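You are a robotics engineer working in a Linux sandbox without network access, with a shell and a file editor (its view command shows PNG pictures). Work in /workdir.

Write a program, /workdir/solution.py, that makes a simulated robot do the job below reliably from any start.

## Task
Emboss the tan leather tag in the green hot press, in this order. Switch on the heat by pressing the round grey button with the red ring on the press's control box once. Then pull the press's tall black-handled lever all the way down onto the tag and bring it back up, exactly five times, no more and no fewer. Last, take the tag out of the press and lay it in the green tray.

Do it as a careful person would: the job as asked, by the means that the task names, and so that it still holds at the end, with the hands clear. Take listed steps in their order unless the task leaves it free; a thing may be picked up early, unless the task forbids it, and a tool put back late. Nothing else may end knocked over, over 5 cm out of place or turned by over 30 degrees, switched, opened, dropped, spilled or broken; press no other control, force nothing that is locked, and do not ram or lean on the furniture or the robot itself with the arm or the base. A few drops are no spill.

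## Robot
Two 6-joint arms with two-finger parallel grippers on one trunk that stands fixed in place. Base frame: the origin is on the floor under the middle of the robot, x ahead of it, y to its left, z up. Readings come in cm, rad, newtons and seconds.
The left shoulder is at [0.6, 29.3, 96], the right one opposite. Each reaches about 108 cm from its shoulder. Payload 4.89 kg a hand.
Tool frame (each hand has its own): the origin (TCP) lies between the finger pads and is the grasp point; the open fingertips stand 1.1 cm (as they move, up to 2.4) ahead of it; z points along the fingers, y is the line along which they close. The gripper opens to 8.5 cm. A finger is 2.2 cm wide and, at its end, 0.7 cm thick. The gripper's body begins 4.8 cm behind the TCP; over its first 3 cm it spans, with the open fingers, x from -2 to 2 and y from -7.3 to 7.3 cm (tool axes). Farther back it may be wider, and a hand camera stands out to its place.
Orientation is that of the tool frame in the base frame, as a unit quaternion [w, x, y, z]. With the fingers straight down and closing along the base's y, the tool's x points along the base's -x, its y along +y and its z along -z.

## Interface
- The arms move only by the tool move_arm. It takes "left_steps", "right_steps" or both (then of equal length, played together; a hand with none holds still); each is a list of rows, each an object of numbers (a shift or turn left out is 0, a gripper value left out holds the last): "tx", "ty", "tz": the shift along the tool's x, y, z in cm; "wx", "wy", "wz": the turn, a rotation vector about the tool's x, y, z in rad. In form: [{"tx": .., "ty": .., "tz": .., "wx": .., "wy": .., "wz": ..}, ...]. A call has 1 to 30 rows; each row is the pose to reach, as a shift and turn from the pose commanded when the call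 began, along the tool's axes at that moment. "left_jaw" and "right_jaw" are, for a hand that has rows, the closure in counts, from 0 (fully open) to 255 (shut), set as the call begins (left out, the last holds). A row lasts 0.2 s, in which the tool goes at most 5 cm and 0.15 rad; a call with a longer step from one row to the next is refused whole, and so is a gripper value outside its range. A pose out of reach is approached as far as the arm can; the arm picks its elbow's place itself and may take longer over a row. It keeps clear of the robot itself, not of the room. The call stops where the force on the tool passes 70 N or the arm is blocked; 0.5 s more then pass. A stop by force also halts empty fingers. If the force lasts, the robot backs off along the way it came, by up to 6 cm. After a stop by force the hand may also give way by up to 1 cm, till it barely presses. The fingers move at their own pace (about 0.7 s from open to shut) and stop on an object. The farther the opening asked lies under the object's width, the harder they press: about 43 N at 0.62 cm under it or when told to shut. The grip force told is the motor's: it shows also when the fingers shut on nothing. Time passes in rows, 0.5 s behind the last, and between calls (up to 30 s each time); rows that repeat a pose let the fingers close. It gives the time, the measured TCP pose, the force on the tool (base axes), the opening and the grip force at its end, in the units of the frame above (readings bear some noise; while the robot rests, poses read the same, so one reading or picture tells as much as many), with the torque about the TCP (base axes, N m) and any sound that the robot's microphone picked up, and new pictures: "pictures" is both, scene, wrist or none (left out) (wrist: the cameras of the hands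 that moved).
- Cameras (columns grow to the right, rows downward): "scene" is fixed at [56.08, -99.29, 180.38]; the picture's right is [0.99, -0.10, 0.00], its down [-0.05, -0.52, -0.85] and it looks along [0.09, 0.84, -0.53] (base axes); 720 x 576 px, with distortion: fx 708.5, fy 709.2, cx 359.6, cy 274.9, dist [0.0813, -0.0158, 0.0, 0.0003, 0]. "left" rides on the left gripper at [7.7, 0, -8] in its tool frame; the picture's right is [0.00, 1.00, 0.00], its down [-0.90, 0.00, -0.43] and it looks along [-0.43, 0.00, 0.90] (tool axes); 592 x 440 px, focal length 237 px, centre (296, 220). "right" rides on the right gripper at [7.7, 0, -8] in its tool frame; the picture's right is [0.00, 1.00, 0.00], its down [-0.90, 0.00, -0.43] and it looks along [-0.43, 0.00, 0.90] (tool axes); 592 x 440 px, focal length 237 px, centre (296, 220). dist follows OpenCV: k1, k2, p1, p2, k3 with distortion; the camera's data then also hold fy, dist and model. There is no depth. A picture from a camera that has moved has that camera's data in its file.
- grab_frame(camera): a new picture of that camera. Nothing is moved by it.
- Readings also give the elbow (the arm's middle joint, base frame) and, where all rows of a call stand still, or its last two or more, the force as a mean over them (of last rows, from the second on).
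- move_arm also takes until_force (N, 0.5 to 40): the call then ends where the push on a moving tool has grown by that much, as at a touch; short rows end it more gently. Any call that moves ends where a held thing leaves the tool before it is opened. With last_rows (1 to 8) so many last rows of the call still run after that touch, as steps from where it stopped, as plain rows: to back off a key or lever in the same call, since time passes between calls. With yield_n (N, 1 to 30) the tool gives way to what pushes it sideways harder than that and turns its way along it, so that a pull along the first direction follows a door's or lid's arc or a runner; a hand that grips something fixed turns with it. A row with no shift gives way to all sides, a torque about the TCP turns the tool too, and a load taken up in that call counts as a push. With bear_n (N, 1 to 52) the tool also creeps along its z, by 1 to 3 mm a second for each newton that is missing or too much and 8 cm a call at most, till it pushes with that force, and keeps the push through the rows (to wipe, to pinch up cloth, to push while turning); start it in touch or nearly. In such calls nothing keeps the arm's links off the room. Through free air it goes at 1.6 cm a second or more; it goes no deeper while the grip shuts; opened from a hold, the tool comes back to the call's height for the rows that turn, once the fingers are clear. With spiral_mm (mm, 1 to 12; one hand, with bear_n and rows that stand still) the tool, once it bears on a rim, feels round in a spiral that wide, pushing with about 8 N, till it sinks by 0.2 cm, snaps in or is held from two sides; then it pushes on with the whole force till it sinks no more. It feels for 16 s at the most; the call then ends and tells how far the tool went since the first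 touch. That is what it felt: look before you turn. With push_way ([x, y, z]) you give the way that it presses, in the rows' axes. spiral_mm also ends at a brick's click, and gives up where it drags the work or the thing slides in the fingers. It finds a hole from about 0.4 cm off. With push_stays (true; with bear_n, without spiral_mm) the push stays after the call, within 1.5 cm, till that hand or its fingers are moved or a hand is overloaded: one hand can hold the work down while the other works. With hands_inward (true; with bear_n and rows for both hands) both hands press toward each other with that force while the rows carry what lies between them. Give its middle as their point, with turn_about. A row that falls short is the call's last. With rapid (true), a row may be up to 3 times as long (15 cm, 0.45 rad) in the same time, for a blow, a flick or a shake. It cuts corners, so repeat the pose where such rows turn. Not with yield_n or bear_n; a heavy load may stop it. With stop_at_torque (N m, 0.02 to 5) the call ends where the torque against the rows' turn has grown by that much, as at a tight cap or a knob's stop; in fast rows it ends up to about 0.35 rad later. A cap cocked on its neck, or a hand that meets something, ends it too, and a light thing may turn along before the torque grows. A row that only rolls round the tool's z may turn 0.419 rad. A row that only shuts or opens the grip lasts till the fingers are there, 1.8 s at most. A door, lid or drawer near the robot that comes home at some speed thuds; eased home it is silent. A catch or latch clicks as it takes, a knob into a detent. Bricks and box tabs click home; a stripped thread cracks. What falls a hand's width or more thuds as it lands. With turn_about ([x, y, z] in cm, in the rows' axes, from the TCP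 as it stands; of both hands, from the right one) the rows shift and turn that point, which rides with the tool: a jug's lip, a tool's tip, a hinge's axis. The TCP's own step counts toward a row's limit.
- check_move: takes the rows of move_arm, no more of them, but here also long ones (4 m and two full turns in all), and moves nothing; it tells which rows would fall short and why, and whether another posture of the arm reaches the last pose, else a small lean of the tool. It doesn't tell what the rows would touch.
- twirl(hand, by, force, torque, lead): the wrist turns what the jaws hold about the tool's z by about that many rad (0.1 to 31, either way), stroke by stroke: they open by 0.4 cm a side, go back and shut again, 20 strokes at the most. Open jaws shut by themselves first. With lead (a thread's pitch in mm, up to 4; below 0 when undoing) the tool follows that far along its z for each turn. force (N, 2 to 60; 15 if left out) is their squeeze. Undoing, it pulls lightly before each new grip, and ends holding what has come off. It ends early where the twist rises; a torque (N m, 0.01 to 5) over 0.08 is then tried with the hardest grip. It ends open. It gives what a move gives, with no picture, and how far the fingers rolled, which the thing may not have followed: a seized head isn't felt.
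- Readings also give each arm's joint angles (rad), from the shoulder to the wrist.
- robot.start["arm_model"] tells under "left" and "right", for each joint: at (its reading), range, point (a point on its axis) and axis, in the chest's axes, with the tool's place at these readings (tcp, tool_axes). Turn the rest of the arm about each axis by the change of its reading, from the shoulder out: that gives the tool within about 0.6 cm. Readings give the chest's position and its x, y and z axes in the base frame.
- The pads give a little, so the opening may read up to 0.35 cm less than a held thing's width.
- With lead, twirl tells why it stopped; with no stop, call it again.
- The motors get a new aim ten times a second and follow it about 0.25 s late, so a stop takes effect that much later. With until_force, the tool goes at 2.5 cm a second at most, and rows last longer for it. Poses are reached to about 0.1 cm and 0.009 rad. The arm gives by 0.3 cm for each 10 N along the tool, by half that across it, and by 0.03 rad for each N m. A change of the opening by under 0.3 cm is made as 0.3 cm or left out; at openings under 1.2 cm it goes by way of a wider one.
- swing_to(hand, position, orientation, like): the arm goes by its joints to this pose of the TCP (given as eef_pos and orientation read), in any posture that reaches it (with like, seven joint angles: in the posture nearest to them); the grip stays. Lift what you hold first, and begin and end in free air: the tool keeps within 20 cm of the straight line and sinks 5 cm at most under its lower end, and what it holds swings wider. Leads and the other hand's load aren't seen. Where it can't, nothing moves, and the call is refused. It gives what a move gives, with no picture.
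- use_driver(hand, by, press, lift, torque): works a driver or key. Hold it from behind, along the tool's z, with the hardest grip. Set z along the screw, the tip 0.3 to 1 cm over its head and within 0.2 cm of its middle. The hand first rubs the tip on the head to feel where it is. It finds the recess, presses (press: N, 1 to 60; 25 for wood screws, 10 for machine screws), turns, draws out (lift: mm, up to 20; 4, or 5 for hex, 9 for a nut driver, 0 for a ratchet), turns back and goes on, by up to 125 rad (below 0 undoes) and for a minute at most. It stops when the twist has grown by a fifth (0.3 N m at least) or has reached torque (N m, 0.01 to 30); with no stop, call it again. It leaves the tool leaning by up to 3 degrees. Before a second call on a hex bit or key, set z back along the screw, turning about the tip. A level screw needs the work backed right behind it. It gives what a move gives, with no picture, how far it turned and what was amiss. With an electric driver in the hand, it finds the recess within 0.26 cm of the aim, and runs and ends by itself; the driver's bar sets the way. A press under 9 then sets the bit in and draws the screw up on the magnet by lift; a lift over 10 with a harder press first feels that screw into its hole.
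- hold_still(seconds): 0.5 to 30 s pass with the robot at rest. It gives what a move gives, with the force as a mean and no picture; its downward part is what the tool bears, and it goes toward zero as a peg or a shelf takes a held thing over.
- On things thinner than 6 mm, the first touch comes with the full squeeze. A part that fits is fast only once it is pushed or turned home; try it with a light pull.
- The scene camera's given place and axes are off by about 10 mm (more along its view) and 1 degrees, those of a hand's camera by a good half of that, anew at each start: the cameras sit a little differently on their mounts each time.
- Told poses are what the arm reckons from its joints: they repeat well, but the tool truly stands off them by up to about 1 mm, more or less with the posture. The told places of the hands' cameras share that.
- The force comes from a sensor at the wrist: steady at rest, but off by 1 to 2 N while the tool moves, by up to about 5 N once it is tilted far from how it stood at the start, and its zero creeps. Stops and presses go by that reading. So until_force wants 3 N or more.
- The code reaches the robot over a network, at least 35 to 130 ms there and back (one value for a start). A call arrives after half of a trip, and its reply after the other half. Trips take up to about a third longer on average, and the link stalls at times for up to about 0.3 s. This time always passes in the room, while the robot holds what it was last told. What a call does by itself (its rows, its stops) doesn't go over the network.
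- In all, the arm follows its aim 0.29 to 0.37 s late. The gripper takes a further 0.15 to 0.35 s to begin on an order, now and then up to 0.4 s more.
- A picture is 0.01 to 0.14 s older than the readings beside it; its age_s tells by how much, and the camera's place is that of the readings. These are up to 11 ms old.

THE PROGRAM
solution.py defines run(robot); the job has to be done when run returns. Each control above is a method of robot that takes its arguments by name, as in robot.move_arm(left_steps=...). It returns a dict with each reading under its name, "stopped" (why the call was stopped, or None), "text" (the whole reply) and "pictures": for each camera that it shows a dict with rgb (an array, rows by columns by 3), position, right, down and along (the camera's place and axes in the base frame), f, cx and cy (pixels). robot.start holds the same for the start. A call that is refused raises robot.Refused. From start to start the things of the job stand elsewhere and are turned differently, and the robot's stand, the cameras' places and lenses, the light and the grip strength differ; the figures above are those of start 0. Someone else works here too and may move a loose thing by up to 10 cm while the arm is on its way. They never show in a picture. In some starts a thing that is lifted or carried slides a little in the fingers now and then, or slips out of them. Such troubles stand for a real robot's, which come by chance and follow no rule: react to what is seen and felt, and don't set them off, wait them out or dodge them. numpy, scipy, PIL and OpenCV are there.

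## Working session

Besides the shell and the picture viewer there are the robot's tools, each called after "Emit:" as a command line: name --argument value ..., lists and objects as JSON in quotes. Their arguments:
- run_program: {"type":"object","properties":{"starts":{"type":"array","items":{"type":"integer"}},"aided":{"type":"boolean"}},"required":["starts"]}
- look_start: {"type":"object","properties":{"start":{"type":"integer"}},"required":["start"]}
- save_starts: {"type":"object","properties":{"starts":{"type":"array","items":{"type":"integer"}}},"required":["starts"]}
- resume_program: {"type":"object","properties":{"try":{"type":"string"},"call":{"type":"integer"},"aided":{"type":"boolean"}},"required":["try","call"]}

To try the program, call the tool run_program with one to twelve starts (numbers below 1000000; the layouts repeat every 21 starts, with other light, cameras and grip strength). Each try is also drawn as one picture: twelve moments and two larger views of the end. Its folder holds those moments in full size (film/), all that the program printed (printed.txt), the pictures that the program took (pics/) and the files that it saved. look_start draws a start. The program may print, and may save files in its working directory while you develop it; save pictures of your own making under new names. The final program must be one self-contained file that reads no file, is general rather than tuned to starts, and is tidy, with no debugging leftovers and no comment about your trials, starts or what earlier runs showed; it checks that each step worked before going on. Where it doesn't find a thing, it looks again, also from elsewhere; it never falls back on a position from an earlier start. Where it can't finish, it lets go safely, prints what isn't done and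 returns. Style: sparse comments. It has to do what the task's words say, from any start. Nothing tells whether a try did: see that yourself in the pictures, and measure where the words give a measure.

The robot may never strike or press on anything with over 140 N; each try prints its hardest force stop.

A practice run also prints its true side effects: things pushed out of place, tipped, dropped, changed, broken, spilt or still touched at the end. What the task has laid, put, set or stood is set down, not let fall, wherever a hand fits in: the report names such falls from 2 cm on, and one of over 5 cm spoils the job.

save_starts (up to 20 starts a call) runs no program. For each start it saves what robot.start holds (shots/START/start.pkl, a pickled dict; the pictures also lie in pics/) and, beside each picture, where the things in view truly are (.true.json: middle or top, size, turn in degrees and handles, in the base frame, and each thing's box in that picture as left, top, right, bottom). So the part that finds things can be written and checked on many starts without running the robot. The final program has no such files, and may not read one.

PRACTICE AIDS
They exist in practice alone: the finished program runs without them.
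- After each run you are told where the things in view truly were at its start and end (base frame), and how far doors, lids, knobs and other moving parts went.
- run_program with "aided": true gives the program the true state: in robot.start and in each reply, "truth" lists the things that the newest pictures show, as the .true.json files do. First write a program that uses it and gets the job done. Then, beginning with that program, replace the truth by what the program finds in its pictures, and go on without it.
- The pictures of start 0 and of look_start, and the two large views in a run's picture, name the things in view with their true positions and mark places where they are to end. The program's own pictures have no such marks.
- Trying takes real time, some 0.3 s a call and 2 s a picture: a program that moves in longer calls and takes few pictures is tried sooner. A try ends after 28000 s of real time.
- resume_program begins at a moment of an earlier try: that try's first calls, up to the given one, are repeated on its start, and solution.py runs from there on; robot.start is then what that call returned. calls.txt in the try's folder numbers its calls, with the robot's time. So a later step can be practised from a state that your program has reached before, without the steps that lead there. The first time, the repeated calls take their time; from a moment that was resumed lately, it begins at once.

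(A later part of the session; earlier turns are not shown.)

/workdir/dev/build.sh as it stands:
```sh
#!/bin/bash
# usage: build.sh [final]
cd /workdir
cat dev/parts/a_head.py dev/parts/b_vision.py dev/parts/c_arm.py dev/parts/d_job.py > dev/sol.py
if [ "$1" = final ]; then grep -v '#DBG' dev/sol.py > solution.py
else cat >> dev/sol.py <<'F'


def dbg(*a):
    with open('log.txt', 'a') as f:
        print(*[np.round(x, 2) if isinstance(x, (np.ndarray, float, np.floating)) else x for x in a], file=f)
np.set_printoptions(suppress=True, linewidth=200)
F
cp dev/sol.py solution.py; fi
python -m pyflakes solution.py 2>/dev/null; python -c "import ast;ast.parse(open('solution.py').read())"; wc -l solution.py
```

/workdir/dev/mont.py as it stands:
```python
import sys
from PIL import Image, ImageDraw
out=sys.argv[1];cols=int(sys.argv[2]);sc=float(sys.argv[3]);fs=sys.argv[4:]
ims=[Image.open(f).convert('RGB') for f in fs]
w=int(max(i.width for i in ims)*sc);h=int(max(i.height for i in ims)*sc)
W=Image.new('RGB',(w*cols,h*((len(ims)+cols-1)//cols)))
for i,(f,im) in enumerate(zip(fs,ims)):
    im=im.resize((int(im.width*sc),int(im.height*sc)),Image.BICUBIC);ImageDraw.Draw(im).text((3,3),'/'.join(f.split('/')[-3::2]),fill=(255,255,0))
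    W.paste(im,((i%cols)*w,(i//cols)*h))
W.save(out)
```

```bash
cd /workdir && cat dev/parts/d_job.py
```

```text
# --------------------------------------------------------------- the job

LOOKOUT = {'left': pose([-30, 28, 32], aim(-30, 20)), 'right': pose([-30, -22, 32], aim(20, 15))}
CLOSE_VIEWS = {
    'left': [pose([-22, 12, 15], aim(-25, 5)), pose([-13, 13, 11], aim(-48, 25, -35)),
             pose([-16, 2, 9], aim(-8, 28, 35)), pose([-10.5, 3, 3.8], aim(-18, 27))],
    'right': [pose([-22, -6, 14], aim(0, 3)), pose([-15, -15, 13], aim(35, 28, 35)),
              pose([-14, -14, 11], aim(0, 33, -35)), pose([-11, -14.5, 5], aim(0, 30))]}
TABLE_VIEWS = [pose([-28, 25, 19], aim(-5, 33)), pose([-22, 8, 12], aim(-10, 38)),
               pose([-18, 36, 14], aim(-15, 38)), pose([-4, 26, 12], aim(-35, 40))]
LEFT_WATCH = pose([-14, 14, 8], aim(-40, 27))
TURN_FOLLOWED = 0.77        # share of the fingertips' turn that a dragged tag follows
TURN_PER_CM = 9.0           # degrees that it follows for each cm that it slides
NEAREST_DRAG = -17.0        # keeps a dragged tag off the table's front edge
RIGHT_REST = pose([-30, -30, 25], aim(20, 20))


class Touch:
    """The fingertips on a point of a frame's level, and the poses on the way there."""

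    def __init__(self, point, azimuth, pitch, width, frame=np.eye(4), lift=None):
        self.point, self.azimuth, self.pitch, self.width = apply(frame, point), azimuth, pitch, width
        rotation = aim(azimuth, pitch)
        self.down = frame @ pose(point - rotation @ fingertip(width), rotation)
        self.above = shifted(self.down, (lift or TRAVEL_HEIGHT - self.point[2]) * UP)
        self.behind = shifted(self.above, UP - self.down[:3, 2] * [7, 7, 0])


class Grip(Touch):
    """The fingers astride the tag, `back` from its middle; `azimuth` is from the tag's length."""

    def __init__(self, tag, azimuth, pitch, back):
        self.back, self.span = back, TAG_SIZE[0] if azimuth % 180 else TAG_SIZE[1]
        depth = TAG_THICK if lies_flat(tag) else TAG_THICK + 0.3
        lift = TRAVEL_HEIGHT + TAG_THICK - corners(tag, TAG_SIZE)[:, 2].min()
        super().__init__(-back * heading(azimuth) - depth * UP, azimuth, pitch,
                         min(self.span + 1.2, FULLY_OPEN), tag, lift)


def on_lever(angle):
    """The right hand round the lever's handle, `angle` degrees down from its rest."""
    lean = np.radians(angle - 13)
    along = np.array([-np.sin(lean), 0, np.cos(lean)])
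    return pose(PIVOT + 22 * along, axes(aim(50 + angle / 6, -20)[:, 2], along))


def corners(frame, size):
    return apply(frame, grid([-size[0] / 2, size[0] / 2], [-size[1] / 2, size[1] / 2], [0]))


def area(frame, size):
    return apply(frame, grid(*(np.linspace(-side / 2, side / 2, 15) for side in size), [0]))


def margin(points, frame, size):
    """How far the points lie inside a level rectangle, at the least."""
    return (np.array(size) / 2 - np.abs(apply(inv(frame), points)[..., :2])).min()


def lies_flat(tag):
    return tag[2, 2] > 0.9999


def under_die(tag, least=0.1):
    return margin(corners(np.eye(4), DIE_SIZE), tag, TAG_SIZE) > least


def yaw_of(frame):
    return np.degrees(np.arctan2(frame[1, 0], frame[0, 0]))


def half_turn(degrees):
    return (degrees + 90) % 180 - 90


class Job:
    def __init__(self, robot):
        self.robot = robot
        self.frame, self.mounts = np.eye(4), np.zeros((2, 6))
        self.left = Arm(robot, 'left', self.frame, self.mounts[0])
        self.right = Arm(robot, 'right', self.frame, self.mounts[1])
        self.pad_hues, self.tray, self.strokes = {}, None, 0
        self.wariness = 0.0         # extra room asked of a grip after one has failed
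        self.dice = np.random.default_rng(0)

    # Finding things

    def survey(self):
        """Finds the press and calibrates both hand cameras on it."""
        arms = self.left, self.right
        for azimuth in (None, 0, 30, -30):
            self.frame[:], self.mounts[:] = np.eye(4), 0
            if azimuth is None:
                views = [View(self.robot.start['pictures'][arm.side], arm.mount) for arm in arms]
            else:
                for arm, y in zip(arms, (25, -25)):
                    arm.swing(pose([45, y, 130], aim(azimuth, 30)))
                views = [arm.look() for arm in arms]
            place = spot_press(views)
            if place is None:
                continue
            self.frame[:] = level_pose(place[:3], place[3])
            for arm in arms:
                arm.swing(LOOKOUT[arm.side])
                views.append(arm.look())
            place = spot_press(views)
            if place is None:
                continue
            place, agreeing = fit_press(views, place, self.mounts)
            if agreeing > 45:
                break
        else:
            raise Trouble('the press was not found')

        self.frame[:] = level_pose(place[:3], place[3])
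        close = {}
        for arm in (self.right, self.left):
            close[arm] = []
            for target in CLOSE_VIEWS[arm.side]:
                arm.go(target)
                close[arm].append(arm.look())
            if arm is self.right:
                arm.go(RIGHT_REST)
        place, agreeing = fit_press(views + close[self.left] + close[self.right], place, self.mounts)
        if agreeing < 45:
            raise Trouble('the press does not look as expected')
        self.frame[:] = level_pose(place[:3], place[3])
        self.pad_hues = {arm: pad_hue(close[arm], self.frame) for arm in arms}
        dbg('press', place, agreeing, self.mounts[:, :3].ravel())  #DBG

    def obstacles(self, press_parts):
        return [(np.eye(4), press_parts)] + ([] if self.tray is None else [(self.tray, TRAY_PARTS)])

    def surface(self, points):
        """Heights of what stands on the table at these points."""
        heights = TABLE
        for frame, boxes in self.obstacles(PRESS_PARTS[:4]):
            flat = apply(inv(frame), points)[..., None, :2]
            over = ((flat > boxes[:, 0:4:2]) & (flat < boxes[:, 1:4:2])).all(-1)
            heights = np.maximum(heights, np.where(over, boxes[:, 5], TABLE).max(-1))
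        return heights

    def overlap(self, tag, spare):
        """Share of a flat tag, grown by `spare`, where things stand higher than what it lies on."""
        return (self.surface(area(tag, np.add(TAG_SIZE, 2 * spare))) > tag[2, 3] - TAG_THICK + 0.1).mean()

    def see_tray(self, view):
        green = view.evidence(95, 140, 0.28) * (1 - view.colour(5, 45, 0.3))
        tray, seen, against = match_rectangle(view, self.frame, green, np.array([0, 12, TRAY_RIM - 0.3]),
                                              45, 0.5, TRAY_SIZE)
        dbg('  tray', tray[:2, 3], yaw_of(tray) % 90, seen, against)  #DBG
        found = seen > 0.3 and against < 0.4 * seen
        if found:
            self.tray = level_pose([*tray[:2, 3], 0], yaw_of(tray))
        return found

    def tan(self, view, arm):
        return view.evidence(self.pad_hues[arm] + 5.5, self.pad_hues[arm] + 24, 0.4)

    def see_tag(self, arm):
        """The tag's top, taken to lie flat, and whether it looks so. None if it is not seen."""
        view = arm.look()
        if arm is self.left:
            self.see_tray(view)
        tan, eye = self.tan(view, arm), view.eye_in(self.frame)
        ray = match_rectangle(view, self.frame, tan, np.array([0, 14, -1.5]), 36, 0.4, TAG_SIZE)[0][:3, 3] - eye
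        for level in (0, BASE_TOP, TRAY_FLOOR, TABLE):
            middle = eye + ray * (level + TAG_THICK - eye[2]) / ray[2]
            if self.surface(middle) >= level:
                break
        tag, seen, against = match_rectangle(view, self.frame, tan, middle, 8, 0.1, TAG_SIZE)
        dbg('tag', tag[:3, 3], half_turn(yaw_of(tag)), seen, against)  #DBG
        if seen < 0.3 or against > 0.75:
            return None, False
        return tag, seen > 0.6 and against < 0.15 and not self.overlap(tag, 0.8 * (level < BASE_TOP))

    def inspect_tag(self, middle):
        """Looks at a tag that may be leaning on something from several sides."""
        views = []
        for aside in (-4, 0.5, 5):
            for azimuth, back in itertools.product((-15, -40, 10), (0, 4)):
                point = middle + aside * heading(azimuth + 90) - back * heading(azimuth)
                hand = shifted(Touch(point, azimuth, 35, FULLY_OPEN).behind, UP)
                if self.clearance([hand], FULLY_OPEN) > 0.3 and self.left.solve(hand) is not None:
                    self.travel(hand, FULLY_OPEN)
                    views.append(self.left.look())
                    self.see_tray(views[-1])
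                    break
        if len(views) < 2:
            return None
        tag, misfit = fit_leaning(views, self.frame, [self.tan(view, self.left) for view in views],
                                  np.append(middle[:2], max(middle[2], -2.0)), self.obstacles(PRESS_PARTS))
        dbg('inspect', tag[:3, 3], half_turn(yaw_of(tag)), tag[:3, 2], misfit)  #DBG
        if misfit > 0.45:
            return None
        flat = level_pose([*tag[:2, 3], self.surface(tag[:3, 3]) + TAG_THICK], yaw_of(tag))
        if tag[2, 2] > 0.994 and abs(tag[2, 3] - flat[2, 3]) < 0.5 and not self.overlap(flat, -0.5):
            return flat
        return tag

    def find_tag(self):
        looks = [(self.left, target) for target in (None, *TABLE_VIEWS, *CLOSE_VIEWS['left'][::-1])]
        for arm, target in looks + [(self.right, None)]:
            if target is not None:
                self.travel(target, FULLY_OPEN)
            tag, flat = self.see_tag(arm)
            if tag is not None and not flat:
                tag = self.inspect_tag(tag[:3, 3])
            if tag is not None:
                return tag
        raise Trouble('the tag was not found')

    def confirm_tag(self, tag):
        """A last look from close by: the tag's pose, or None where it has moved away."""
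        if lies_flat(tag):
            again, flat = self.see_tag(self.left)
            if flat:
                return again if norm((again - tag)[:2, 3]) < 1.0 else None
        view = self.left.look()
        tan = sample(self.tan(view, self.left), view.pixels(self.frame, area(tag, np.subtract(TAG_SIZE, 0.8))))
        dbg('confirm', (tan > 0.3).mean(), (tan < -0.3).mean())  #DBG
        return tag if (tan > 0.3).mean() > 0.2 and (tan < -0.3).mean() < 0.2 else None

    def find_tray(self):
        for target in TABLE_VIEWS:
            self.travel(target, FULLY_OPEN)
            if self.see_tray(self.left.look()):
                return
        if not self.see_tray(self.right.look()):
            raise Trouble('the green tray was not found')

    # Planning for the left hand

    def clearance(self, hands, width, floor=0.0):
        """Least room round the hand at these poses. The fingertips may rest on the height `floor`."""
        balls = np.tile(hand_balls(width), (len(hands), 1))
        points = np.vstack([apply(hand, hand_balls(width)[:, :3]) for hand in hands])
        tips = balls[:, 2:3] > fingertip(width)[2] - 2.5
        room = 1.0
        for frame, boxes in self.obstacles(SOLIDS):
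            gaps = box_distance(apply(inv(frame), points), boxes) - balls[:, 3:]
            room = gaps.min(where=~(tips & (boxes[:, 5] < floor + 0.05)), initial=room)
        return room

    def room(self, floor, *touches):
        hands = [hand for touch in touches for hand in line(touch.above, touch.down, 1.2) + [touch.above]]
        return self.clearance(hands + [touches[0].behind], touches[0].width, floor)

    def reaches(self, *touches):
        for hand in (hand for touch in touches for hand in (touch.down, touch.behind)):
            solution = self.left.solve(hand)
            if solution is None or box_distance(solution[1][3:5], SOLIDS).min() < 7.5:
                return False
        return True

    def best(self, options, floor, least=0.0):
        """The cheapest and roomiest of the (cost, touches) options that the arm can do."""
        options.sort(key=lambda option: option[0])
        winner = np.inf, None
        for cost, touches in options:
            if cost - 1.0 > winner[0]:
                break
            room = self.room(floor, *touches)
            if room > least and cost - room < winner[0] and self.reaches(*touches):
                winner = cost - room, touches
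        return winner

    def plan_drag(self, tag, goal, detour=0.0):
        """Fingertip touches that slide the tag to `goal` and turn it as far as there is room.

        The tag turns only while it slides, so its way may bend toward the robot by `detour`.
        """
        middle, options = tag[:3, 3], []
        twist = half_turn(yaw_of(goal) - yaw_of(tag))
        twists = twist * np.array([1.0, 0.7, 0.35, 0.0] if abs(twist) > 10 else [1.0])
        bend = np.clip((abs(twist) / TURN_PER_CM - norm((goal - tag)[:2, 3])) / 2, 0, detour) * heading(180)
        pitches = (27, 21, 45) if goal[2, 3] > BASE_TOP else (45, 33, 60)
        points = apply(tag, grid(np.linspace(-2.7, 2.7, 7), np.linspace(-1.4, 1.4, 5), [0]))
        for point, azimuth in itertools.product(points, range(-80, 31, 10)):
            if margin(corners(level_pose(point, azimuth), (0, DRAG_WIDTH + 1.4)), tag, TAG_SIZE) < 0.3:
                continue
            for part, pitch in itertools.product(twists, pitches):
                end = apply(level_pose(goal[:3, 3], part), (point - middle) * [1, 1, 0])
                touches = [Touch(spot, azimuth + k * part / TURN_FOLLOWED, pitch, DRAG_WIDTH)
                           for spot, k in ((point, 0), ((point + end) / 2 + bend, 0.5), (end, 1))]
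                cost = (0.3 * norm(point - middle) + 1.5 * (point[2] - goal[2, 3]) + abs(twist - part) / 30
                        + abs(touches[1].azimuth + 25) / 150 + 0.3 * (pitch != pitches[0]))
                options.append((cost, touches))
        return self.best(options, min(points[:, 2].min(), goal[2, 3]))[1]

    def plan_lay(self, grip, in_tray):
        """Where to let go. If the tray's rim is in the way, the tips stop just over its floor."""
        options = []
        for azimuth in range(-70, 21, 10):
            yaw = azimuth - grip.azimuth
            spots = [] if in_tray else [(abs(half_turn(yaw + 20)) / 50, np.zeros(3))]
            for ahead, lift in itertools.product((1.5, 0, -1.5, -3), (0, 0.5, 1.0, 1.5)) if in_tray else ():
                spot = self.tray[:3, 3] + ahead * heading(azimuth) + (TRAY_FLOOR + lift) * UP
                spare = margin(corners(level_pose(spot, yaw), TAG_SIZE), self.tray, TRAY_INSIDE)
                if spare > 1.0:
                    spots.append((2 * lift + 0.1 * abs(ahead) + 0.3 * max(0, 3.5 - spare), spot))
            options += [(cost + steeper / 20 + abs(azimuth + 20) / 200,
                         [Touch(spot - grip.back * heading(azimuth), azimuth, grip.pitch + steeper, grip.width)])
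                        for cost, spot in spots for steeper in (0, 4, 8)]
        return self.best(options, TRAY_FLOOR if in_tray else 0.0)

    def plan_carry(self, tag, in_tray):
        """A grip on two edges of the tag, and the place to lay it down with that grip."""
< truncated lines 311-322 >
... None:
                more, lay = self.plan_lay(grip[0], in_tray)
                if lay is not None:
                    plans.append((cost + more, grip + lay))
        return min(plans, key=lambda plan: plan[0], default=(0, None))[1]

    def plan_making_room(self, tag, in_tray):
        """A drag to a near place where the tag lies flat and from which it can be carried."""
        ways, yaws = self.dice.permutation(36) * 10, (yaw_of(tag), -20)
        for distance, way, yaw in itertools.product((2, 3.5, 5, 7, 10, 13, 16), ways, yaws):
            place = tag[:3, 3] + distance * heading(way)
            start = level_pose([*tag[:2, 3], self.surface(place) + TAG_THICK], yaw_of(tag))
            goal = level_pose([*place[:2], start[2, 3]], yaw)
            rise = goal[2, 3] - tag[2, 3]
            if (place[0] < NEAREST_DRAG or self.surface(place) in (TRAY_RIM, TRAY_FLOOR)
                    or (abs(rise) > 0.1 if lies_flat(tag) else rise > 0.8)
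                    or abs(half_turn(yaw - yaw_of(tag))) > TURN_PER_CM * distance or self.overlap(goal, 1.0)
                    or max(self.overlap(step, -0.3) for step in line(start, goal, 1.0)) > self.overlap(start, -0.2)):
                continue
            touches = self.plan_carry(goal, in_tray) and self.plan_drag(tag, goal)
            if touches:
                return touches
        return None

    def plan_nudge(self, tag):
        """A level push on the upper edge of a leaning tag that takes it off what it leans on."""
        outline = area(tag, TAG_SIZE)
        top = outline[outline[:, 2] > outline[:, 2].max() - 0.2].mean(0)
        downhill = unit(tag[:3, 2] * [1, 1, 0])
        path = top + np.linspace(-2.5, 3.5, 25)[:, None] * downhill
        path[:, 2] = self.surface(path).max() + 0.2
        if path[0, 2] > top[2] + 0.1:
            return None
        options = [(abs(azimuth + 20) / 100 + abs(pitch - 75) / 50,
                    [Touch(point, azimuth, pitch, 0.0) for point in path[::12]])
                   for azimuth in range(-80, 41, 20) for pitch in (85, 70, 55, 40)]
        return self.best(options, path[0, 2])[1]

    def plan_next(self, tag, in_tray):
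        """The next thing to do with the tag: a method, and the touches that it needs."""
        on_pad = tag[2, 2] > 0.97 and tag[2, 3] > BASE_TOP and self.surface(area(tag, (6.6, 3.4))).max() >= 0
        centred = level_pose(TAG_THICK * UP, np.clip(half_turn(yaw_of(tag) + 22) - 22, -30, -15))
        ways = [(in_tray or not on_pad, functools.partial(self.carry, in_tray=in_tray),
                 lambda: self.plan_carry(tag, in_tray)),
                (on_pad, self.drag, lambda: self.plan_drag(tag, centred, detour=2.5)),
                (not lies_flat(tag), self.nudge, lambda: self.plan_nudge(tag)),
                (lies_flat(tag) or not self.over_tray(tag), self.drag, lambda: self.plan_making_room(tag, in_tray))]
        for suits, action, plan in ways:
            touches = plan() if suits else None
            if touches is not None:
                return action, touches
        raise Trouble('the tag lies where the hand cannot get at it')

    # Handling the tag

    def travel(self, target, width, holding=False):
        """Takes the left hand to `target` by the shortest clear way."""
        here = self.left.pose()
        height = max(here[2, 3], target[2, 3])
        detours = [pose(via, end[:3, :3]) for via in grid((-11, -17), (2, 12, 22), (height, height + 6))
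                   for end in (here, target)]
        detours.sort(key=lambda via: norm(via[:3, 3] - here[:3, 3]) + norm(via[:3, 3] - target[:3, 3]))
        least = min(0, self.clearance([here], width), self.clearance([target], width)) - 0.05
        for waypoints in [[target]] + [[via, target] for via in detours]:
            hands = [hand for a, b in zip([here] + waypoints, waypoints) for hand in line(a, b, 1.0)]
            if self.clearance(hands, width) > least:
                return self.left.go(*waypoints, **({'step': 2.5} if holding else {'width': width}))
        raise Trouble('there is no clear way for the left hand')

    def touch_down(self, touch, beyond):
        """Lowers the fingertips to their point, or `beyond` it, and tells whether they touched."""
        fast = touch.above[2, 3] - touch.down[2, 3] - 0.7
        felt = fast > 0.5 and self.left.feel(-fast * UP, step=0.35)
        felt = felt or self.left.feel((touch.down[2, 3] - self.left.pose()[2, 3] - beyond) * UP)
        dbg('touch', felt, self.left.pose()[:3, 3] - touch.down[:3, 3], touch.point, touch.azimuth, touch.pitch)  #DBG
        return felt

    def drag(self, touches):
        first, last = touches[0], touches[-1]
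        self.left.go(first.above, step=0.5, until_force=12)
        self.left.play([self.left.pose()] * 3)
        offset = self.left.force()[2]
        if not self.touch_down(first, 0.8):
            raise Trouble('nothing was felt under the fingers')
        sunk = (self.left.pose()[2, 3] - first.down[2, 3]) * UP
        poses = [first.down] * 2
        for a, b in zip(touches, touches[1:]):
            count = int(np.clip(max(norm(b.point - a.point) / 0.35, abs(b.azimuth - a.azimuth) / 2.5), 2, 13))
            poses += [Touch(a.point + k * (b.point - a.point), a.azimuth + k * (b.azimuth - a.azimuth),
                            a.pitch, a.width).down for k in np.arange(1, count + 1) / count]
        poses = [shifted(hand, sunk) for hand in poses + [last.down] * 2]
        self.left.play(poses, bear_n=max(1.0, 7.0 + offset), push_way=(-UP @ first.down[:3, :3]).tolist())
        dbg('dragged', offset, self.left.force(), self.left.pose()[:3, 3] - poses[-1][:3, 3])  #DBG
        self.left.go(last.above, last.behind, step=1.5)

    def nudge(self, touches):
        first, last = touches[0], touches[-1]
        self.left.go(first.above, step=0.5, until_force=12)
        if self.touch_down(first, 0.0):
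            self.left.go(shifted(self.left.pose(), 0.15 * UP))
        self.left.feel(last.point - first.point, step=0.3)
        self.free_left_hand()

    def pick_up(self, grip):
        self.left.go(grip.above, step=0.5, until_force=12)
        if self.touch_down(grip, 0.4):
            self.left.go(shifted(self.left.pose(), 0.1 * UP))
        self.left.set_width(grip.span - 0.5)
        dbg('grip', self.left.reading('gripper_width'), self.left.reading('finger_force'))  #DBG
        if not self.left.grips(grip.span):
            raise Trouble('the fingers missed the tag')
        self.left.go(grip.above, step=0.5)

    def carry(self, touches, in_tray):
        grip, lay = touches
        self.pick_up(grip)
        for _ in range(4):
            self.travel(lay.above, grip.width, holding=True)
            if not self.left.grips(grip.span):
                raise Trouble('the tag slipped from the fingers')
            if not in_tray:
                break
            planned = self.tray
            if not self.see_tray(self.left.look()):
                self.travel(lay.behind, grip.width, holding=True)
                if not self.see_tray(self.left.look()):
                    self.see_tray(self.right.look())
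            elif norm(self.tray[:3, 3] - planned[:3, 3]) < 1.5 and self.room(TRAY_FLOOR, lay) > -0.3:
                break
            touches = self.plan_lay(grip, in_tray)[1]
            if touches is None:
                raise Trouble('the tray is out of reach')
            lay = touches[0]
        else:
            raise Trouble('the tray was not seen under the hand')
        self.touch_down(lay, 0.8 if lay.point[2] < self.surface(lay.point) + 0.1 else 0.0)
        self.left.play([shifted(self.left.pose(), 0.1 * UP)] * 5, min(grip.width + 0.4, FULLY_OPEN))
        self.left.go(lay.above, lay.behind, step=1.5)

    def free_left_hand(self):
        """Sets down whatever the hand holds, opens it and lifts it clear."""
        arm = self.left
        width = min(float(arm.reading('gripper_width')), FULLY_OPEN)
        if any(arm.grips(span) for span in TAG_SIZE):
            arm.feel((TABLE - 0.5 - apply(arm.pose(), fingertip(width))[2]) * UP)
        if arm.reading('finger_force') > 4:
            arm.set_width(min(width + 1.2, FULLY_OPEN))
        here = arm.pose()
        lifted = shifted(here, max(0, TRAVEL_HEIGHT - apply(here, fingertip(width))[2]) * UP)
        back = UP - here[:3, 2] * [6, 6, 0]
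        arm.play(line(here, lifted, 1.0) + line(lifted, shifted(lifted, back), 1.0), until_force=15)

    def over_tray(self, tag):
        return self.tray is not None and margin(tag[:3, 3], self.tray, TRAY_INSIDE) > 0

    def has_arrived(self, tag, in_tray):
        if in_tray:
            return self.over_tray(tag) and corners(tag, TAG_SIZE)[:, 2].max() < TRAY_RIM - 0.5
        return lies_flat(tag) and under_die(tag) and abs(half_turn(yaw_of(tag) + 24)) < 32

    def bring_tag(self, in_tray):
        """Works on the tag until it lies flat in the tray, or else squarely under the die."""
        for _ in range(14):
            tag = self.find_tag()
            if self.has_arrived(tag, in_tray):
                return
            try:
                action, touches = self.plan_next(tag, in_tray)
                self.travel(touches[0].behind, touches[0].width)
                again = self.confirm_tag(tag)
                if again is None:
                    continue
                if norm((again - tag)[:2, 3]) > 0.3 or abs(half_turn(yaw_of(again) - yaw_of(tag))) > 3:
                    action, touches = self.plan_next(again, in_tray)
                    self.travel(touches[0].behind, touches[0].width)
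                action(touches)
                self.wariness = 0.0
            except Trouble as trouble:
                print(f'Trying again: {trouble}.')
                self.free_left_hand()
                self.wariness = 0.0 if self.wariness else 0.2
        raise Trouble('the tag did not end up where it should')

    def tag_is_set(self):
        tag, flat = self.see_tag(self.left)
        return flat and under_die(tag, -0.4)

    # The steps

    def centre_tag(self):
        self.bring_tag(in_tray=False)
        self.travel(LEFT_WATCH, FULLY_OPEN)

    def lamp_lit(self):
        view = self.right.look()
        lamp = sample(view.rgb[..., 1], view.pixels(self.frame, LAMP + grid([0], [-0.15, 0.15], [-0.15, 0.15])))
        panel = sample(view.rgb[..., 1], view.pixels(self.frame, LAMP + grid([0], [-1.5, 0], [1.5, 2.0])))
        dbg('lamp', lamp.mean(), panel.mean())  #DBG
        return lamp.mean() > 0.85 * panel.mean()

    def switch_on(self):
        rotation = aim(0, 30)
        ready = pose(BUTTON - rotation @ [1.1, 0, 2.4] - [1.0, 0, 0], rotation)
        self.right.go(CLOSE_VIEWS['right'][-1], width=0)
        for force in (10, 14, 18):
            if self.lamp_lit():
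                break
            self.right.go(shifted(ready, [-2, 0, 1]), ready, step=2)
            self.right.feel(np.array([1.8, 0, 0]), force)
            dbg('button', self.right.pose()[:3, 3] - ready[:3, 3], self.right.force(), self.right.reply.get('heard'))  #DBG
            self.right.go(ready, CLOSE_VIEWS['right'][-1], step=2)
        else:
            if not self.lamp_lit():
                raise Trouble('the heat lamp stays dark')

    def check_handle(self):
        self.right.set_width(HANDLE_WIDTH - 0.3)
        found = self.right.grips(HANDLE_WIDTH)
        dbg('handle', self.right.reading('gripper_width'), self.right.reading('finger_force'), self.right.force())  #DBG
        self.right.set_width(CAGE_WIDTH)
        if not found:
            raise Trouble("the lever's handle is not between the fingers")

    def stroke(self):
        """Pulls the lever down until the die bears on the tag, dwells, and guides it back up."""
        arm, angle = self.right, 82.0

        def push():
            lean = np.radians(angle - 13)
            return arm.force() @ [np.cos(lean), 0, np.sin(lean)]

        stopped = arm.play([on_lever(a) for a in np.linspace(0, angle, 21)] + [on_lever(angle)] * 2)
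        if stopped:
            x, _, z = arm.pose()[:3, 3] - PIVOT
            angle = 13 + np.degrees(np.arctan2(-x, z))
        free, bearing = push(), False
        while not stopped and not bearing and angle < 95:
            step = 2.0 if angle < 86 and push() - free < 4 else 0.5
            stopped = arm.play([on_lever(angle + step)] * 2, start=on_lever(angle))
            angle += step
            bearing = push() - free > 16
            dbg('  lever', angle, push(), arm.reply.get('heard'))  #DBG
        if bearing:
            self.robot.hold_still(seconds=2)
            self.strokes += 1
        stopped = arm.play([on_lever(a) for a in np.linspace(angle, 8, 20)[1:]]
                           + [on_lever(a) for a in (5, 3, 1.5, 0.5, -0.5, -0.5)],
                           start=None if stopped else on_lever(angle)) or stopped
        dbg('stroke', angle, free, arm.pose()[:3, 3] - on_lever(-0.5)[:3, 3], arm.force())  #DBG
        if stopped or not bearing:
            raise Trouble(f'the lever did not make a full stroke ({stopped or "no pressure felt"})')

    def emboss(self):
        top = on_lever(0)
        near = shifted(top, -8 * top[:3, 2])
        far = shifted(top, -18 * top[:3, 2] - [3, 0, 0])
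        self.right.go(LOOKOUT['right'], width=FULLY_OPEN)
        while self.strokes < STROKES:
            if not self.tag_is_set():
                self.centre_tag()
            self.right.go(far, near)
            try:
                self.right.go(top, step=0.5, until_force=10)
                self.check_handle()
                self.stroke()
                while self.strokes < STROKES and self.tag_is_set():
                    self.stroke()
                self.check_handle()
            finally:
                self.right.set_width(FULLY_OPEN)
                here = self.right.pose()
                self.right.go(shifted(here, -8 * here[:3, 2]), far, RIGHT_REST)

    def deliver_tag(self):
        self.find_tray()
        self.travel(CLOSE_VIEWS['left'][-1], FULLY_OPEN)
        self.bring_tag(in_tray=True)
        self.travel(TABLE_VIEWS[0], FULLY_OPEN)


def run(robot):
    job = Job(robot)
    steps = [(job.survey, 'find the press'),
             (job.centre_tag, 'slide the tag under the die'),
             (job.switch_on, 'switch on the heat'),
             (job.emboss, f'make {STROKES} strokes with the lever'),
             (job.deliver_tag, 'lay the tag in the green tray')]
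    for number, (step, _) in enumerate(steps):
        try:
            step()
        except (Trouble, robot.Refused) as trouble:
            if job.left.reading('finger_force') > 4:
                job.free_left_hand()
            print(f'Stopped after {job.strokes} strokes: {trouble}. Not done: '
                  + '; '.join(name for _, name in steps[number:]) + '.')
            return
    print(f'Done: heat on, {job.strokes} strokes made, tag in the green tray.')
```

```bash
cd /workdir && ls runs/015_start104 runs/015_start104/pics | head -60; cat runs/015_start104/printed.txt | tail -5; sed -n 305,325p dev/parts/d_job.py
```

```text
runs/015_start104:
calls.txt
film
film.png
log.txt
pics
printed.txt
solution.py

runs/015_start104/pics:
000_left.json
000_left.png
000_right.json
000_right.png
000_scene.json
000_scene.png
002_left.json
002_left.png
005_right.json
005_right.png
007_right.json
007_right.png
010_right.json
010_right.png
012_right.json
012_right.png
015_right.json
015_right.png
018_left.json
018_left.png
021_left.json
021_left.png
023_left.json
023_left.png
025_left.json
025_left.png
027_left.json
027_left.png
029_left.json
029_left.png
037_left.json
037_left.png
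039_left.json
039_left.png
048_left.json
048_left.png
052_left.json
052_left.png
054_left.json
054_left.png
056_left.json
056_left.png
070_left.json
070_left.png
073_left.json
073_left.png
075_left.json
075_left.png
077_left.json
077_left.png
case rim -1.11
Trying again: the tag slipped from the fingers.
Trying again: nothing was felt under the fingers.
FAILED the tag did not end up where it should
                         [Touch(spot - grip.back * heading(azimuth), azimuth, grip.pitch + steeper, grip.width)])
                        for cost, spot in spots for steeper in (0, 4, 8)]
        return self.best(options, TRAY_FLOOR if in_tray else 0.0)

    def plan_carry(self, tag, in_tray):
        """A grip on two edges of the tag, and the place to lay it down with that grip."""
        flat, plans = lies_flat(tag), []
        floor, least = (tag[2, 3] - TAG_THICK, self.wariness + 0.2) if flat else (-np.inf, self.wariness)
        for pitch in (35, 31, 27, 45, 60, 75):
            grips = [Grip(tag, azimuth, pitch, back) for azimuth in (0, 180) for back in (0.8, 1.6, 2.4)]
            if not flat:
                grips += [Grip(tag, azimuth, pitch, back) for azimuth in (0, 180) for back in (0, -1.2, -2.4, 3.0)]
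                grips += [Grip(tag, azimuth, pitch, back) for azimuth in (90, 270) for back in (0.6, -0.6, 1.4, -1.4)]
            twists = [norm(turn_vector(aim(-20, 45).T @ grip.down[:3, :3])) for grip in grips]
            options = [(0.2 * abs(grip.back - 0.5) + 0.2 * (grip.span - TAG_SIZE[1]) + max(0, twist - 0.7), [grip])
                       for grip, twist in zip(grips, twists) if twist < 2.3]
            cost, grip = self.best(options, floor, least)
            if grip is not None:
                more, lay = self.plan_lay(grip[0], in_tray)
                if lay is not None:
                    plans.append((cost + more, grip + lay))
```

```bash
cd /workdir && ls runs/015_start104/pics/*left.png | sed -n '15,32p'; python3 dev/mont.py /tmp/m.png 3 1.0 $(ls runs/015_start104/pics/*left.png | sed -n '19,27p')
```

```text
runs/015_start104/pics/070_left.png
runs/015_start104/pics/073_left.png
runs/015_start104/pics/075_left.png
runs/015_start104/pics/077_left.png
runs/015_start104/pics/080_left.png
runs/015_start104/pics/088_left.png
runs/015_start104/pics/090_left.png
runs/015_start104/pics/092_left.png
runs/015_start104/pics/095_left.png
runs/015_start104/pics/097_left.png
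runs/015_start104/pics/100_left.png
runs/015_start104/pics/101_left.png
runs/015_start104/pics/103_left.png
runs/015_start104/pics/105_left.png
runs/015_start104/pics/107_left.png
runs/015_start104/pics/110_left.png
runs/015_start104/pics/112_left.png
runs/015_start104/pics/113_left.png
```

View /tmp/m.png

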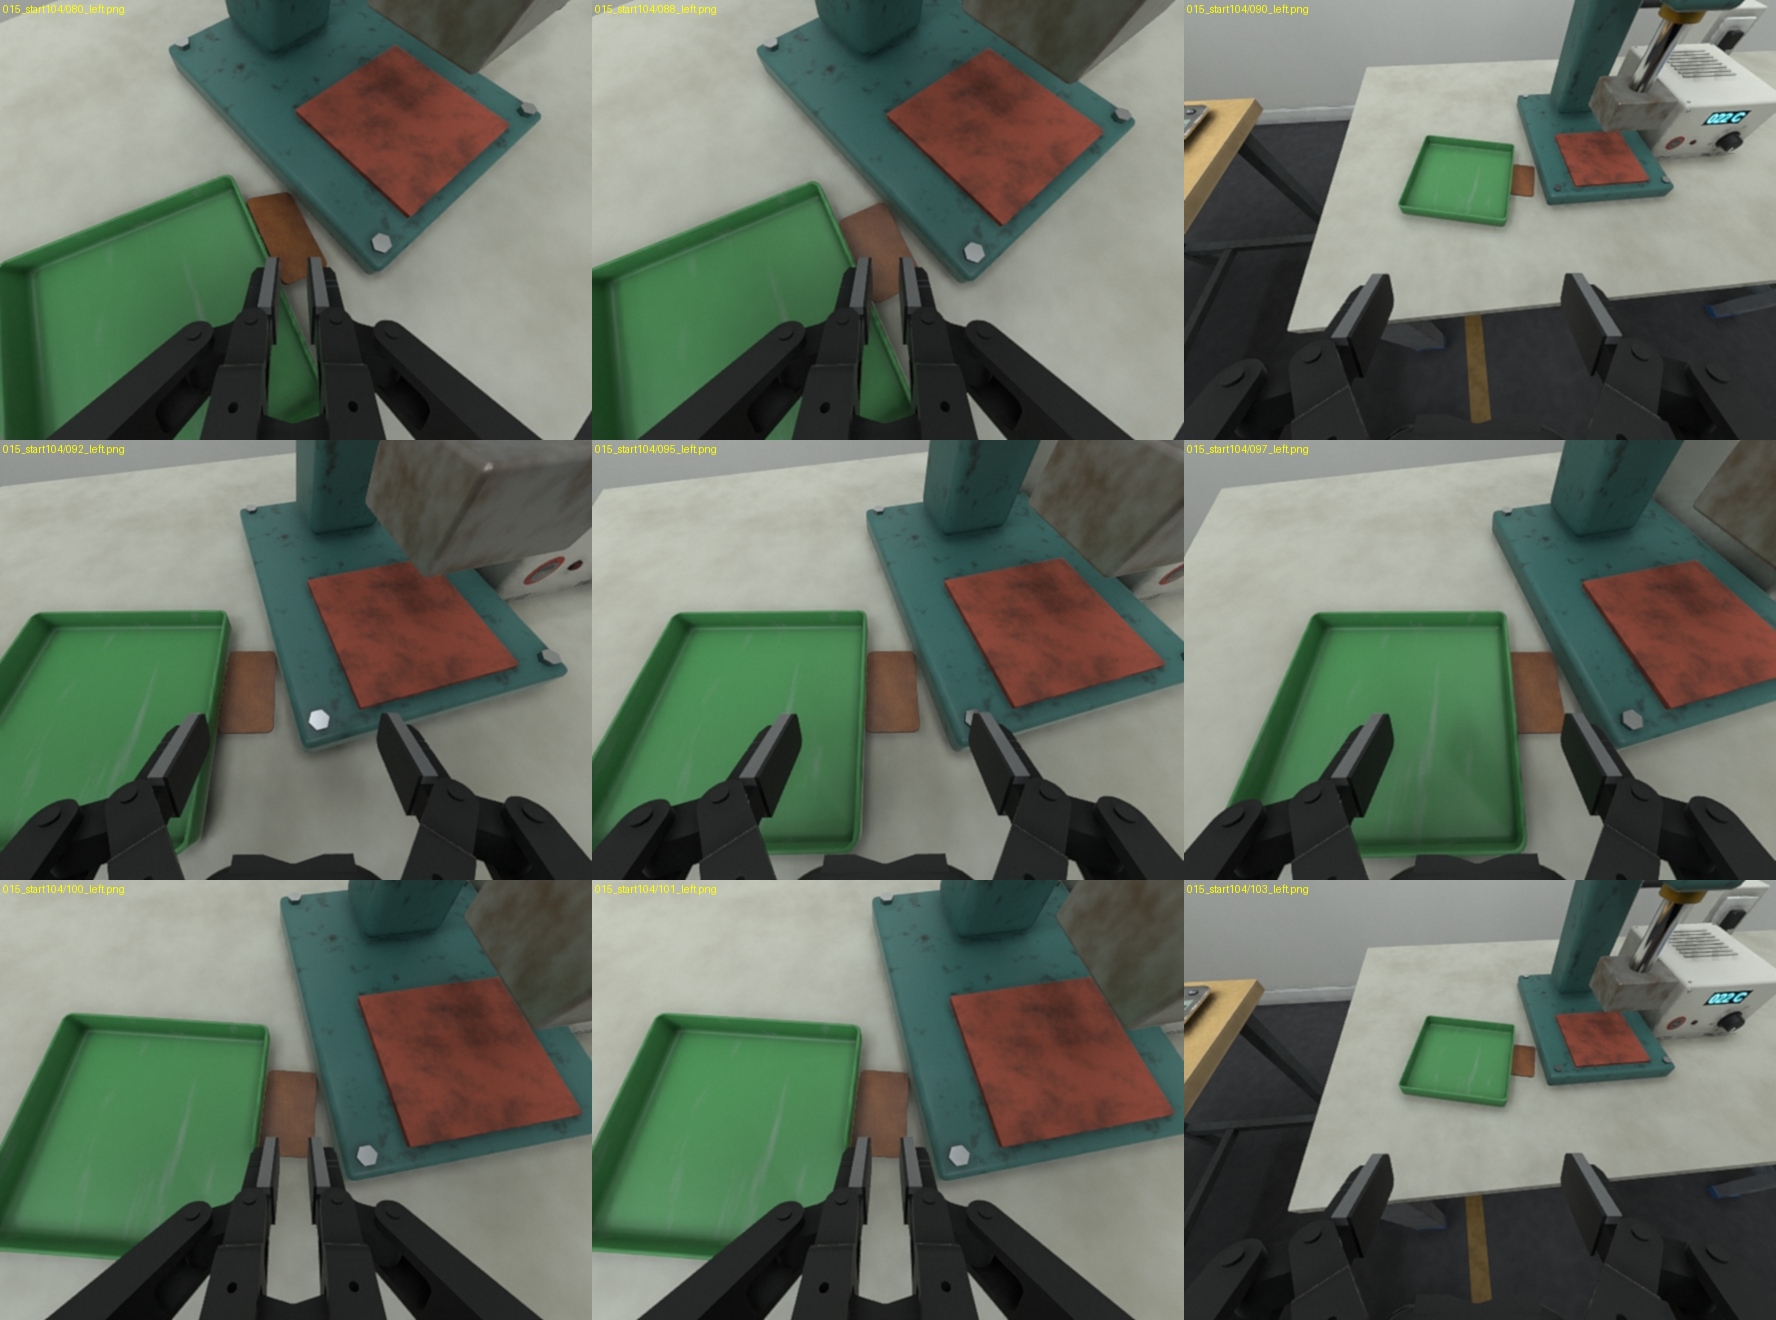

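```bash
cd /workdir && cat > /tmp/h.py <<'E'
import cv2,numpy as np
from PIL import Image
for n,(x,y),(px,py) in [('080',(285,225),(400,150)),('088',(290,235),(400,150)),('090',(338,182),(420,160)),('092',(252,250),(400,220)),('095',(300,250),(450,220)),('097',(355,250),(500,210)),('100',(290,220),(460,220))]:
    im=np.array(Image.open(f'runs/015_start104/pics/{n}_left.png').convert('RGB')).astype(np.float32)
    im=cv2.GaussianBlur(im,(0,0),0.7)
    h=cv2.cvtColor(im,cv2.COLOR_RGB2HSV)
    print(n,np.percentile(h[y-8:y+8,x-6:x+6].reshape(-1,3),[10,50,90],axis=0).T.round(2).tolist(),'pad',np.median(h[py-8:py+8,px-6:px+6].reshape(-1,3),0).round(2))
E
python3 /tmp/h.py; grep -v '^  tray' runs/015_start104/log.txt | head -20; cat dev/hookbuild.sh; ls dev
```

```text
080 [[24.5, 25.27, 25.78], [0.61, 0.62, 0.63], [85.97, 94.66, 101.22]] pad [ 10.31   0.57 120.99]
088 [[19.47, 20.32, 21.5], [0.38, 0.39, 0.4], [101.93, 104.2, 108.91]] pad [ 10.56   0.56 113.95]
090 [[23.21, 23.98, 24.74], [0.51, 0.53, 0.54], [107.44, 120.07, 127.15]] pad [ 10.47   0.57 123.61]
092 [[21.38, 22.78, 23.49], [0.45, 0.46, 0.47], [105.9, 108.45, 110.62]] pad [ 10.68   0.55 103.31]
095 [[21.85, 22.95, 23.49], [0.45, 0.46, 0.46], [114.28, 118.01, 119.66]] pad [ 10.42   0.56 117.37]
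097 [[21.1, 22.71, 23.56], [0.48, 0.49, 0.5], [104.89, 111.82, 114.31]] pad [ 10.3    0.57 121.1 ]
100 [[21.07, 22.34, 22.98], [0.42, 0.43, 0.44], [107.54, 111.35, 114.16]] pad [11.01  0.54 98.28]
press [ 81.99 -12.07  78.06  -0.  ] 92.67 [ 0.16 -0.43 -0.3   0.37 -0.13  0.44]
tag [2.52 2.79 0.3 ] 2.39 1.0 0.0
plan time 0.8
plan drag [0.7  3.42 0.3 ] -40.0 27 -> [-1.56  1.14  0.3 ] -62.58
tag [2.55 2.73 0.3 ] 2.25 1.0 0.0
touch True [ 0.    0.01 -0.33] [0.7  3.42 0.3 ] -40.0 27
dragged 2.6 [ 3.   2.7 10.5] [ 0.16  0.19 -0.04]
tag [ 0.53 -2.66  0.3 ] -15.86 0.69 0.0
plan time 0.16
plan drag [-0.34 -2.41  0.3 ] -10.0 27 -> [-0.87  0.25  0.3 ] -10.0
tag [ 0.66 -2.62  0.3 ] -16.59 1.0 0.0
touch True [-0.    0.05 -0.04] [-0.34 -2.41  0.3 ] -10.0 27
dragged 2.3 [-2.1 -3.8  8.5] [ 0.07 -0.18 -0.03]
tag [ 0.18 -0.1   0.3 ] -16.69 1.0 0.0
tag [ 0.16 -0.09  0.3 ] -16.55 1.0 0.0
plan time 0.26
plan carry [-1.37  0.36  0.  ] 180 27 -> [-2.71 24.14 -3.15] -10
tag [ 0.15 -0.11  0.3 ] -16.61 1.0 0.0
touch True [ 0.07 -0.05 -0.03] [-1.37  0.36  0.  ] 180 27
grip 4.41 17.3
#!/bin/bash
cd /workdir; bash dev/build.sh; sed "s/__CASES__/$1/" dev/hook.py >> solution.py
a.png
b.png
build.sh
crop.png
crop.py
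e1.py
e2.py
e3.py
e4.py
ed.py
fit.py
hook.py
hookbuild.sh
k1.py
k2.py
k3.py
k4.py
lg.sh
lib.py
m1.py
m2.py
m3.py
m4.py
m_left0.png
m_left1.png
m_right0.png
m_right1.png
m_scene0.png
m_scene1.png
mont.py
parts
parts_v2
plan.py
pr.sh
replay.py
sol.py
t1.py
t2.py
t3.py
t4.py
t5.py
tab.py
truth.py
vis.py
x003.npy
```

```bash
cd /workdir && cat > /tmp/h2.py <<'E'
import cv2,numpy as np,glob,re
from PIL import Image
seen=set(); tiles=[]
for d in sorted(glob.glob('runs/*_start*')):
    s=int(d.split('start')[1])
    if s in seen: continue
    fs=sorted(glob.glob(d+'/pics/*_left.png'))
    if len(fs)<6: continue
    seen.add(s)
    im=np.array(Image.open(fs[5]).convert('RGB'))
    t=cv2.resize(im,None,fx=0.36,fy=0.36,interpolation=cv2.INTER_AREA)
    cv2.putText(t,str(s),(2,12),0,0.45,(255,255,0),1)
    tiles.append(t)
while len(tiles)%9: tiles.append(tiles[0]*0)
Image.fromarray(np.vstack([np.hstack(tiles[i:i+9]) for i in range(0,len(tiles),9)])).save('/tmp/m.png')
print(len(seen))
E
python3 /tmp/h2.py
```

```text
54
```

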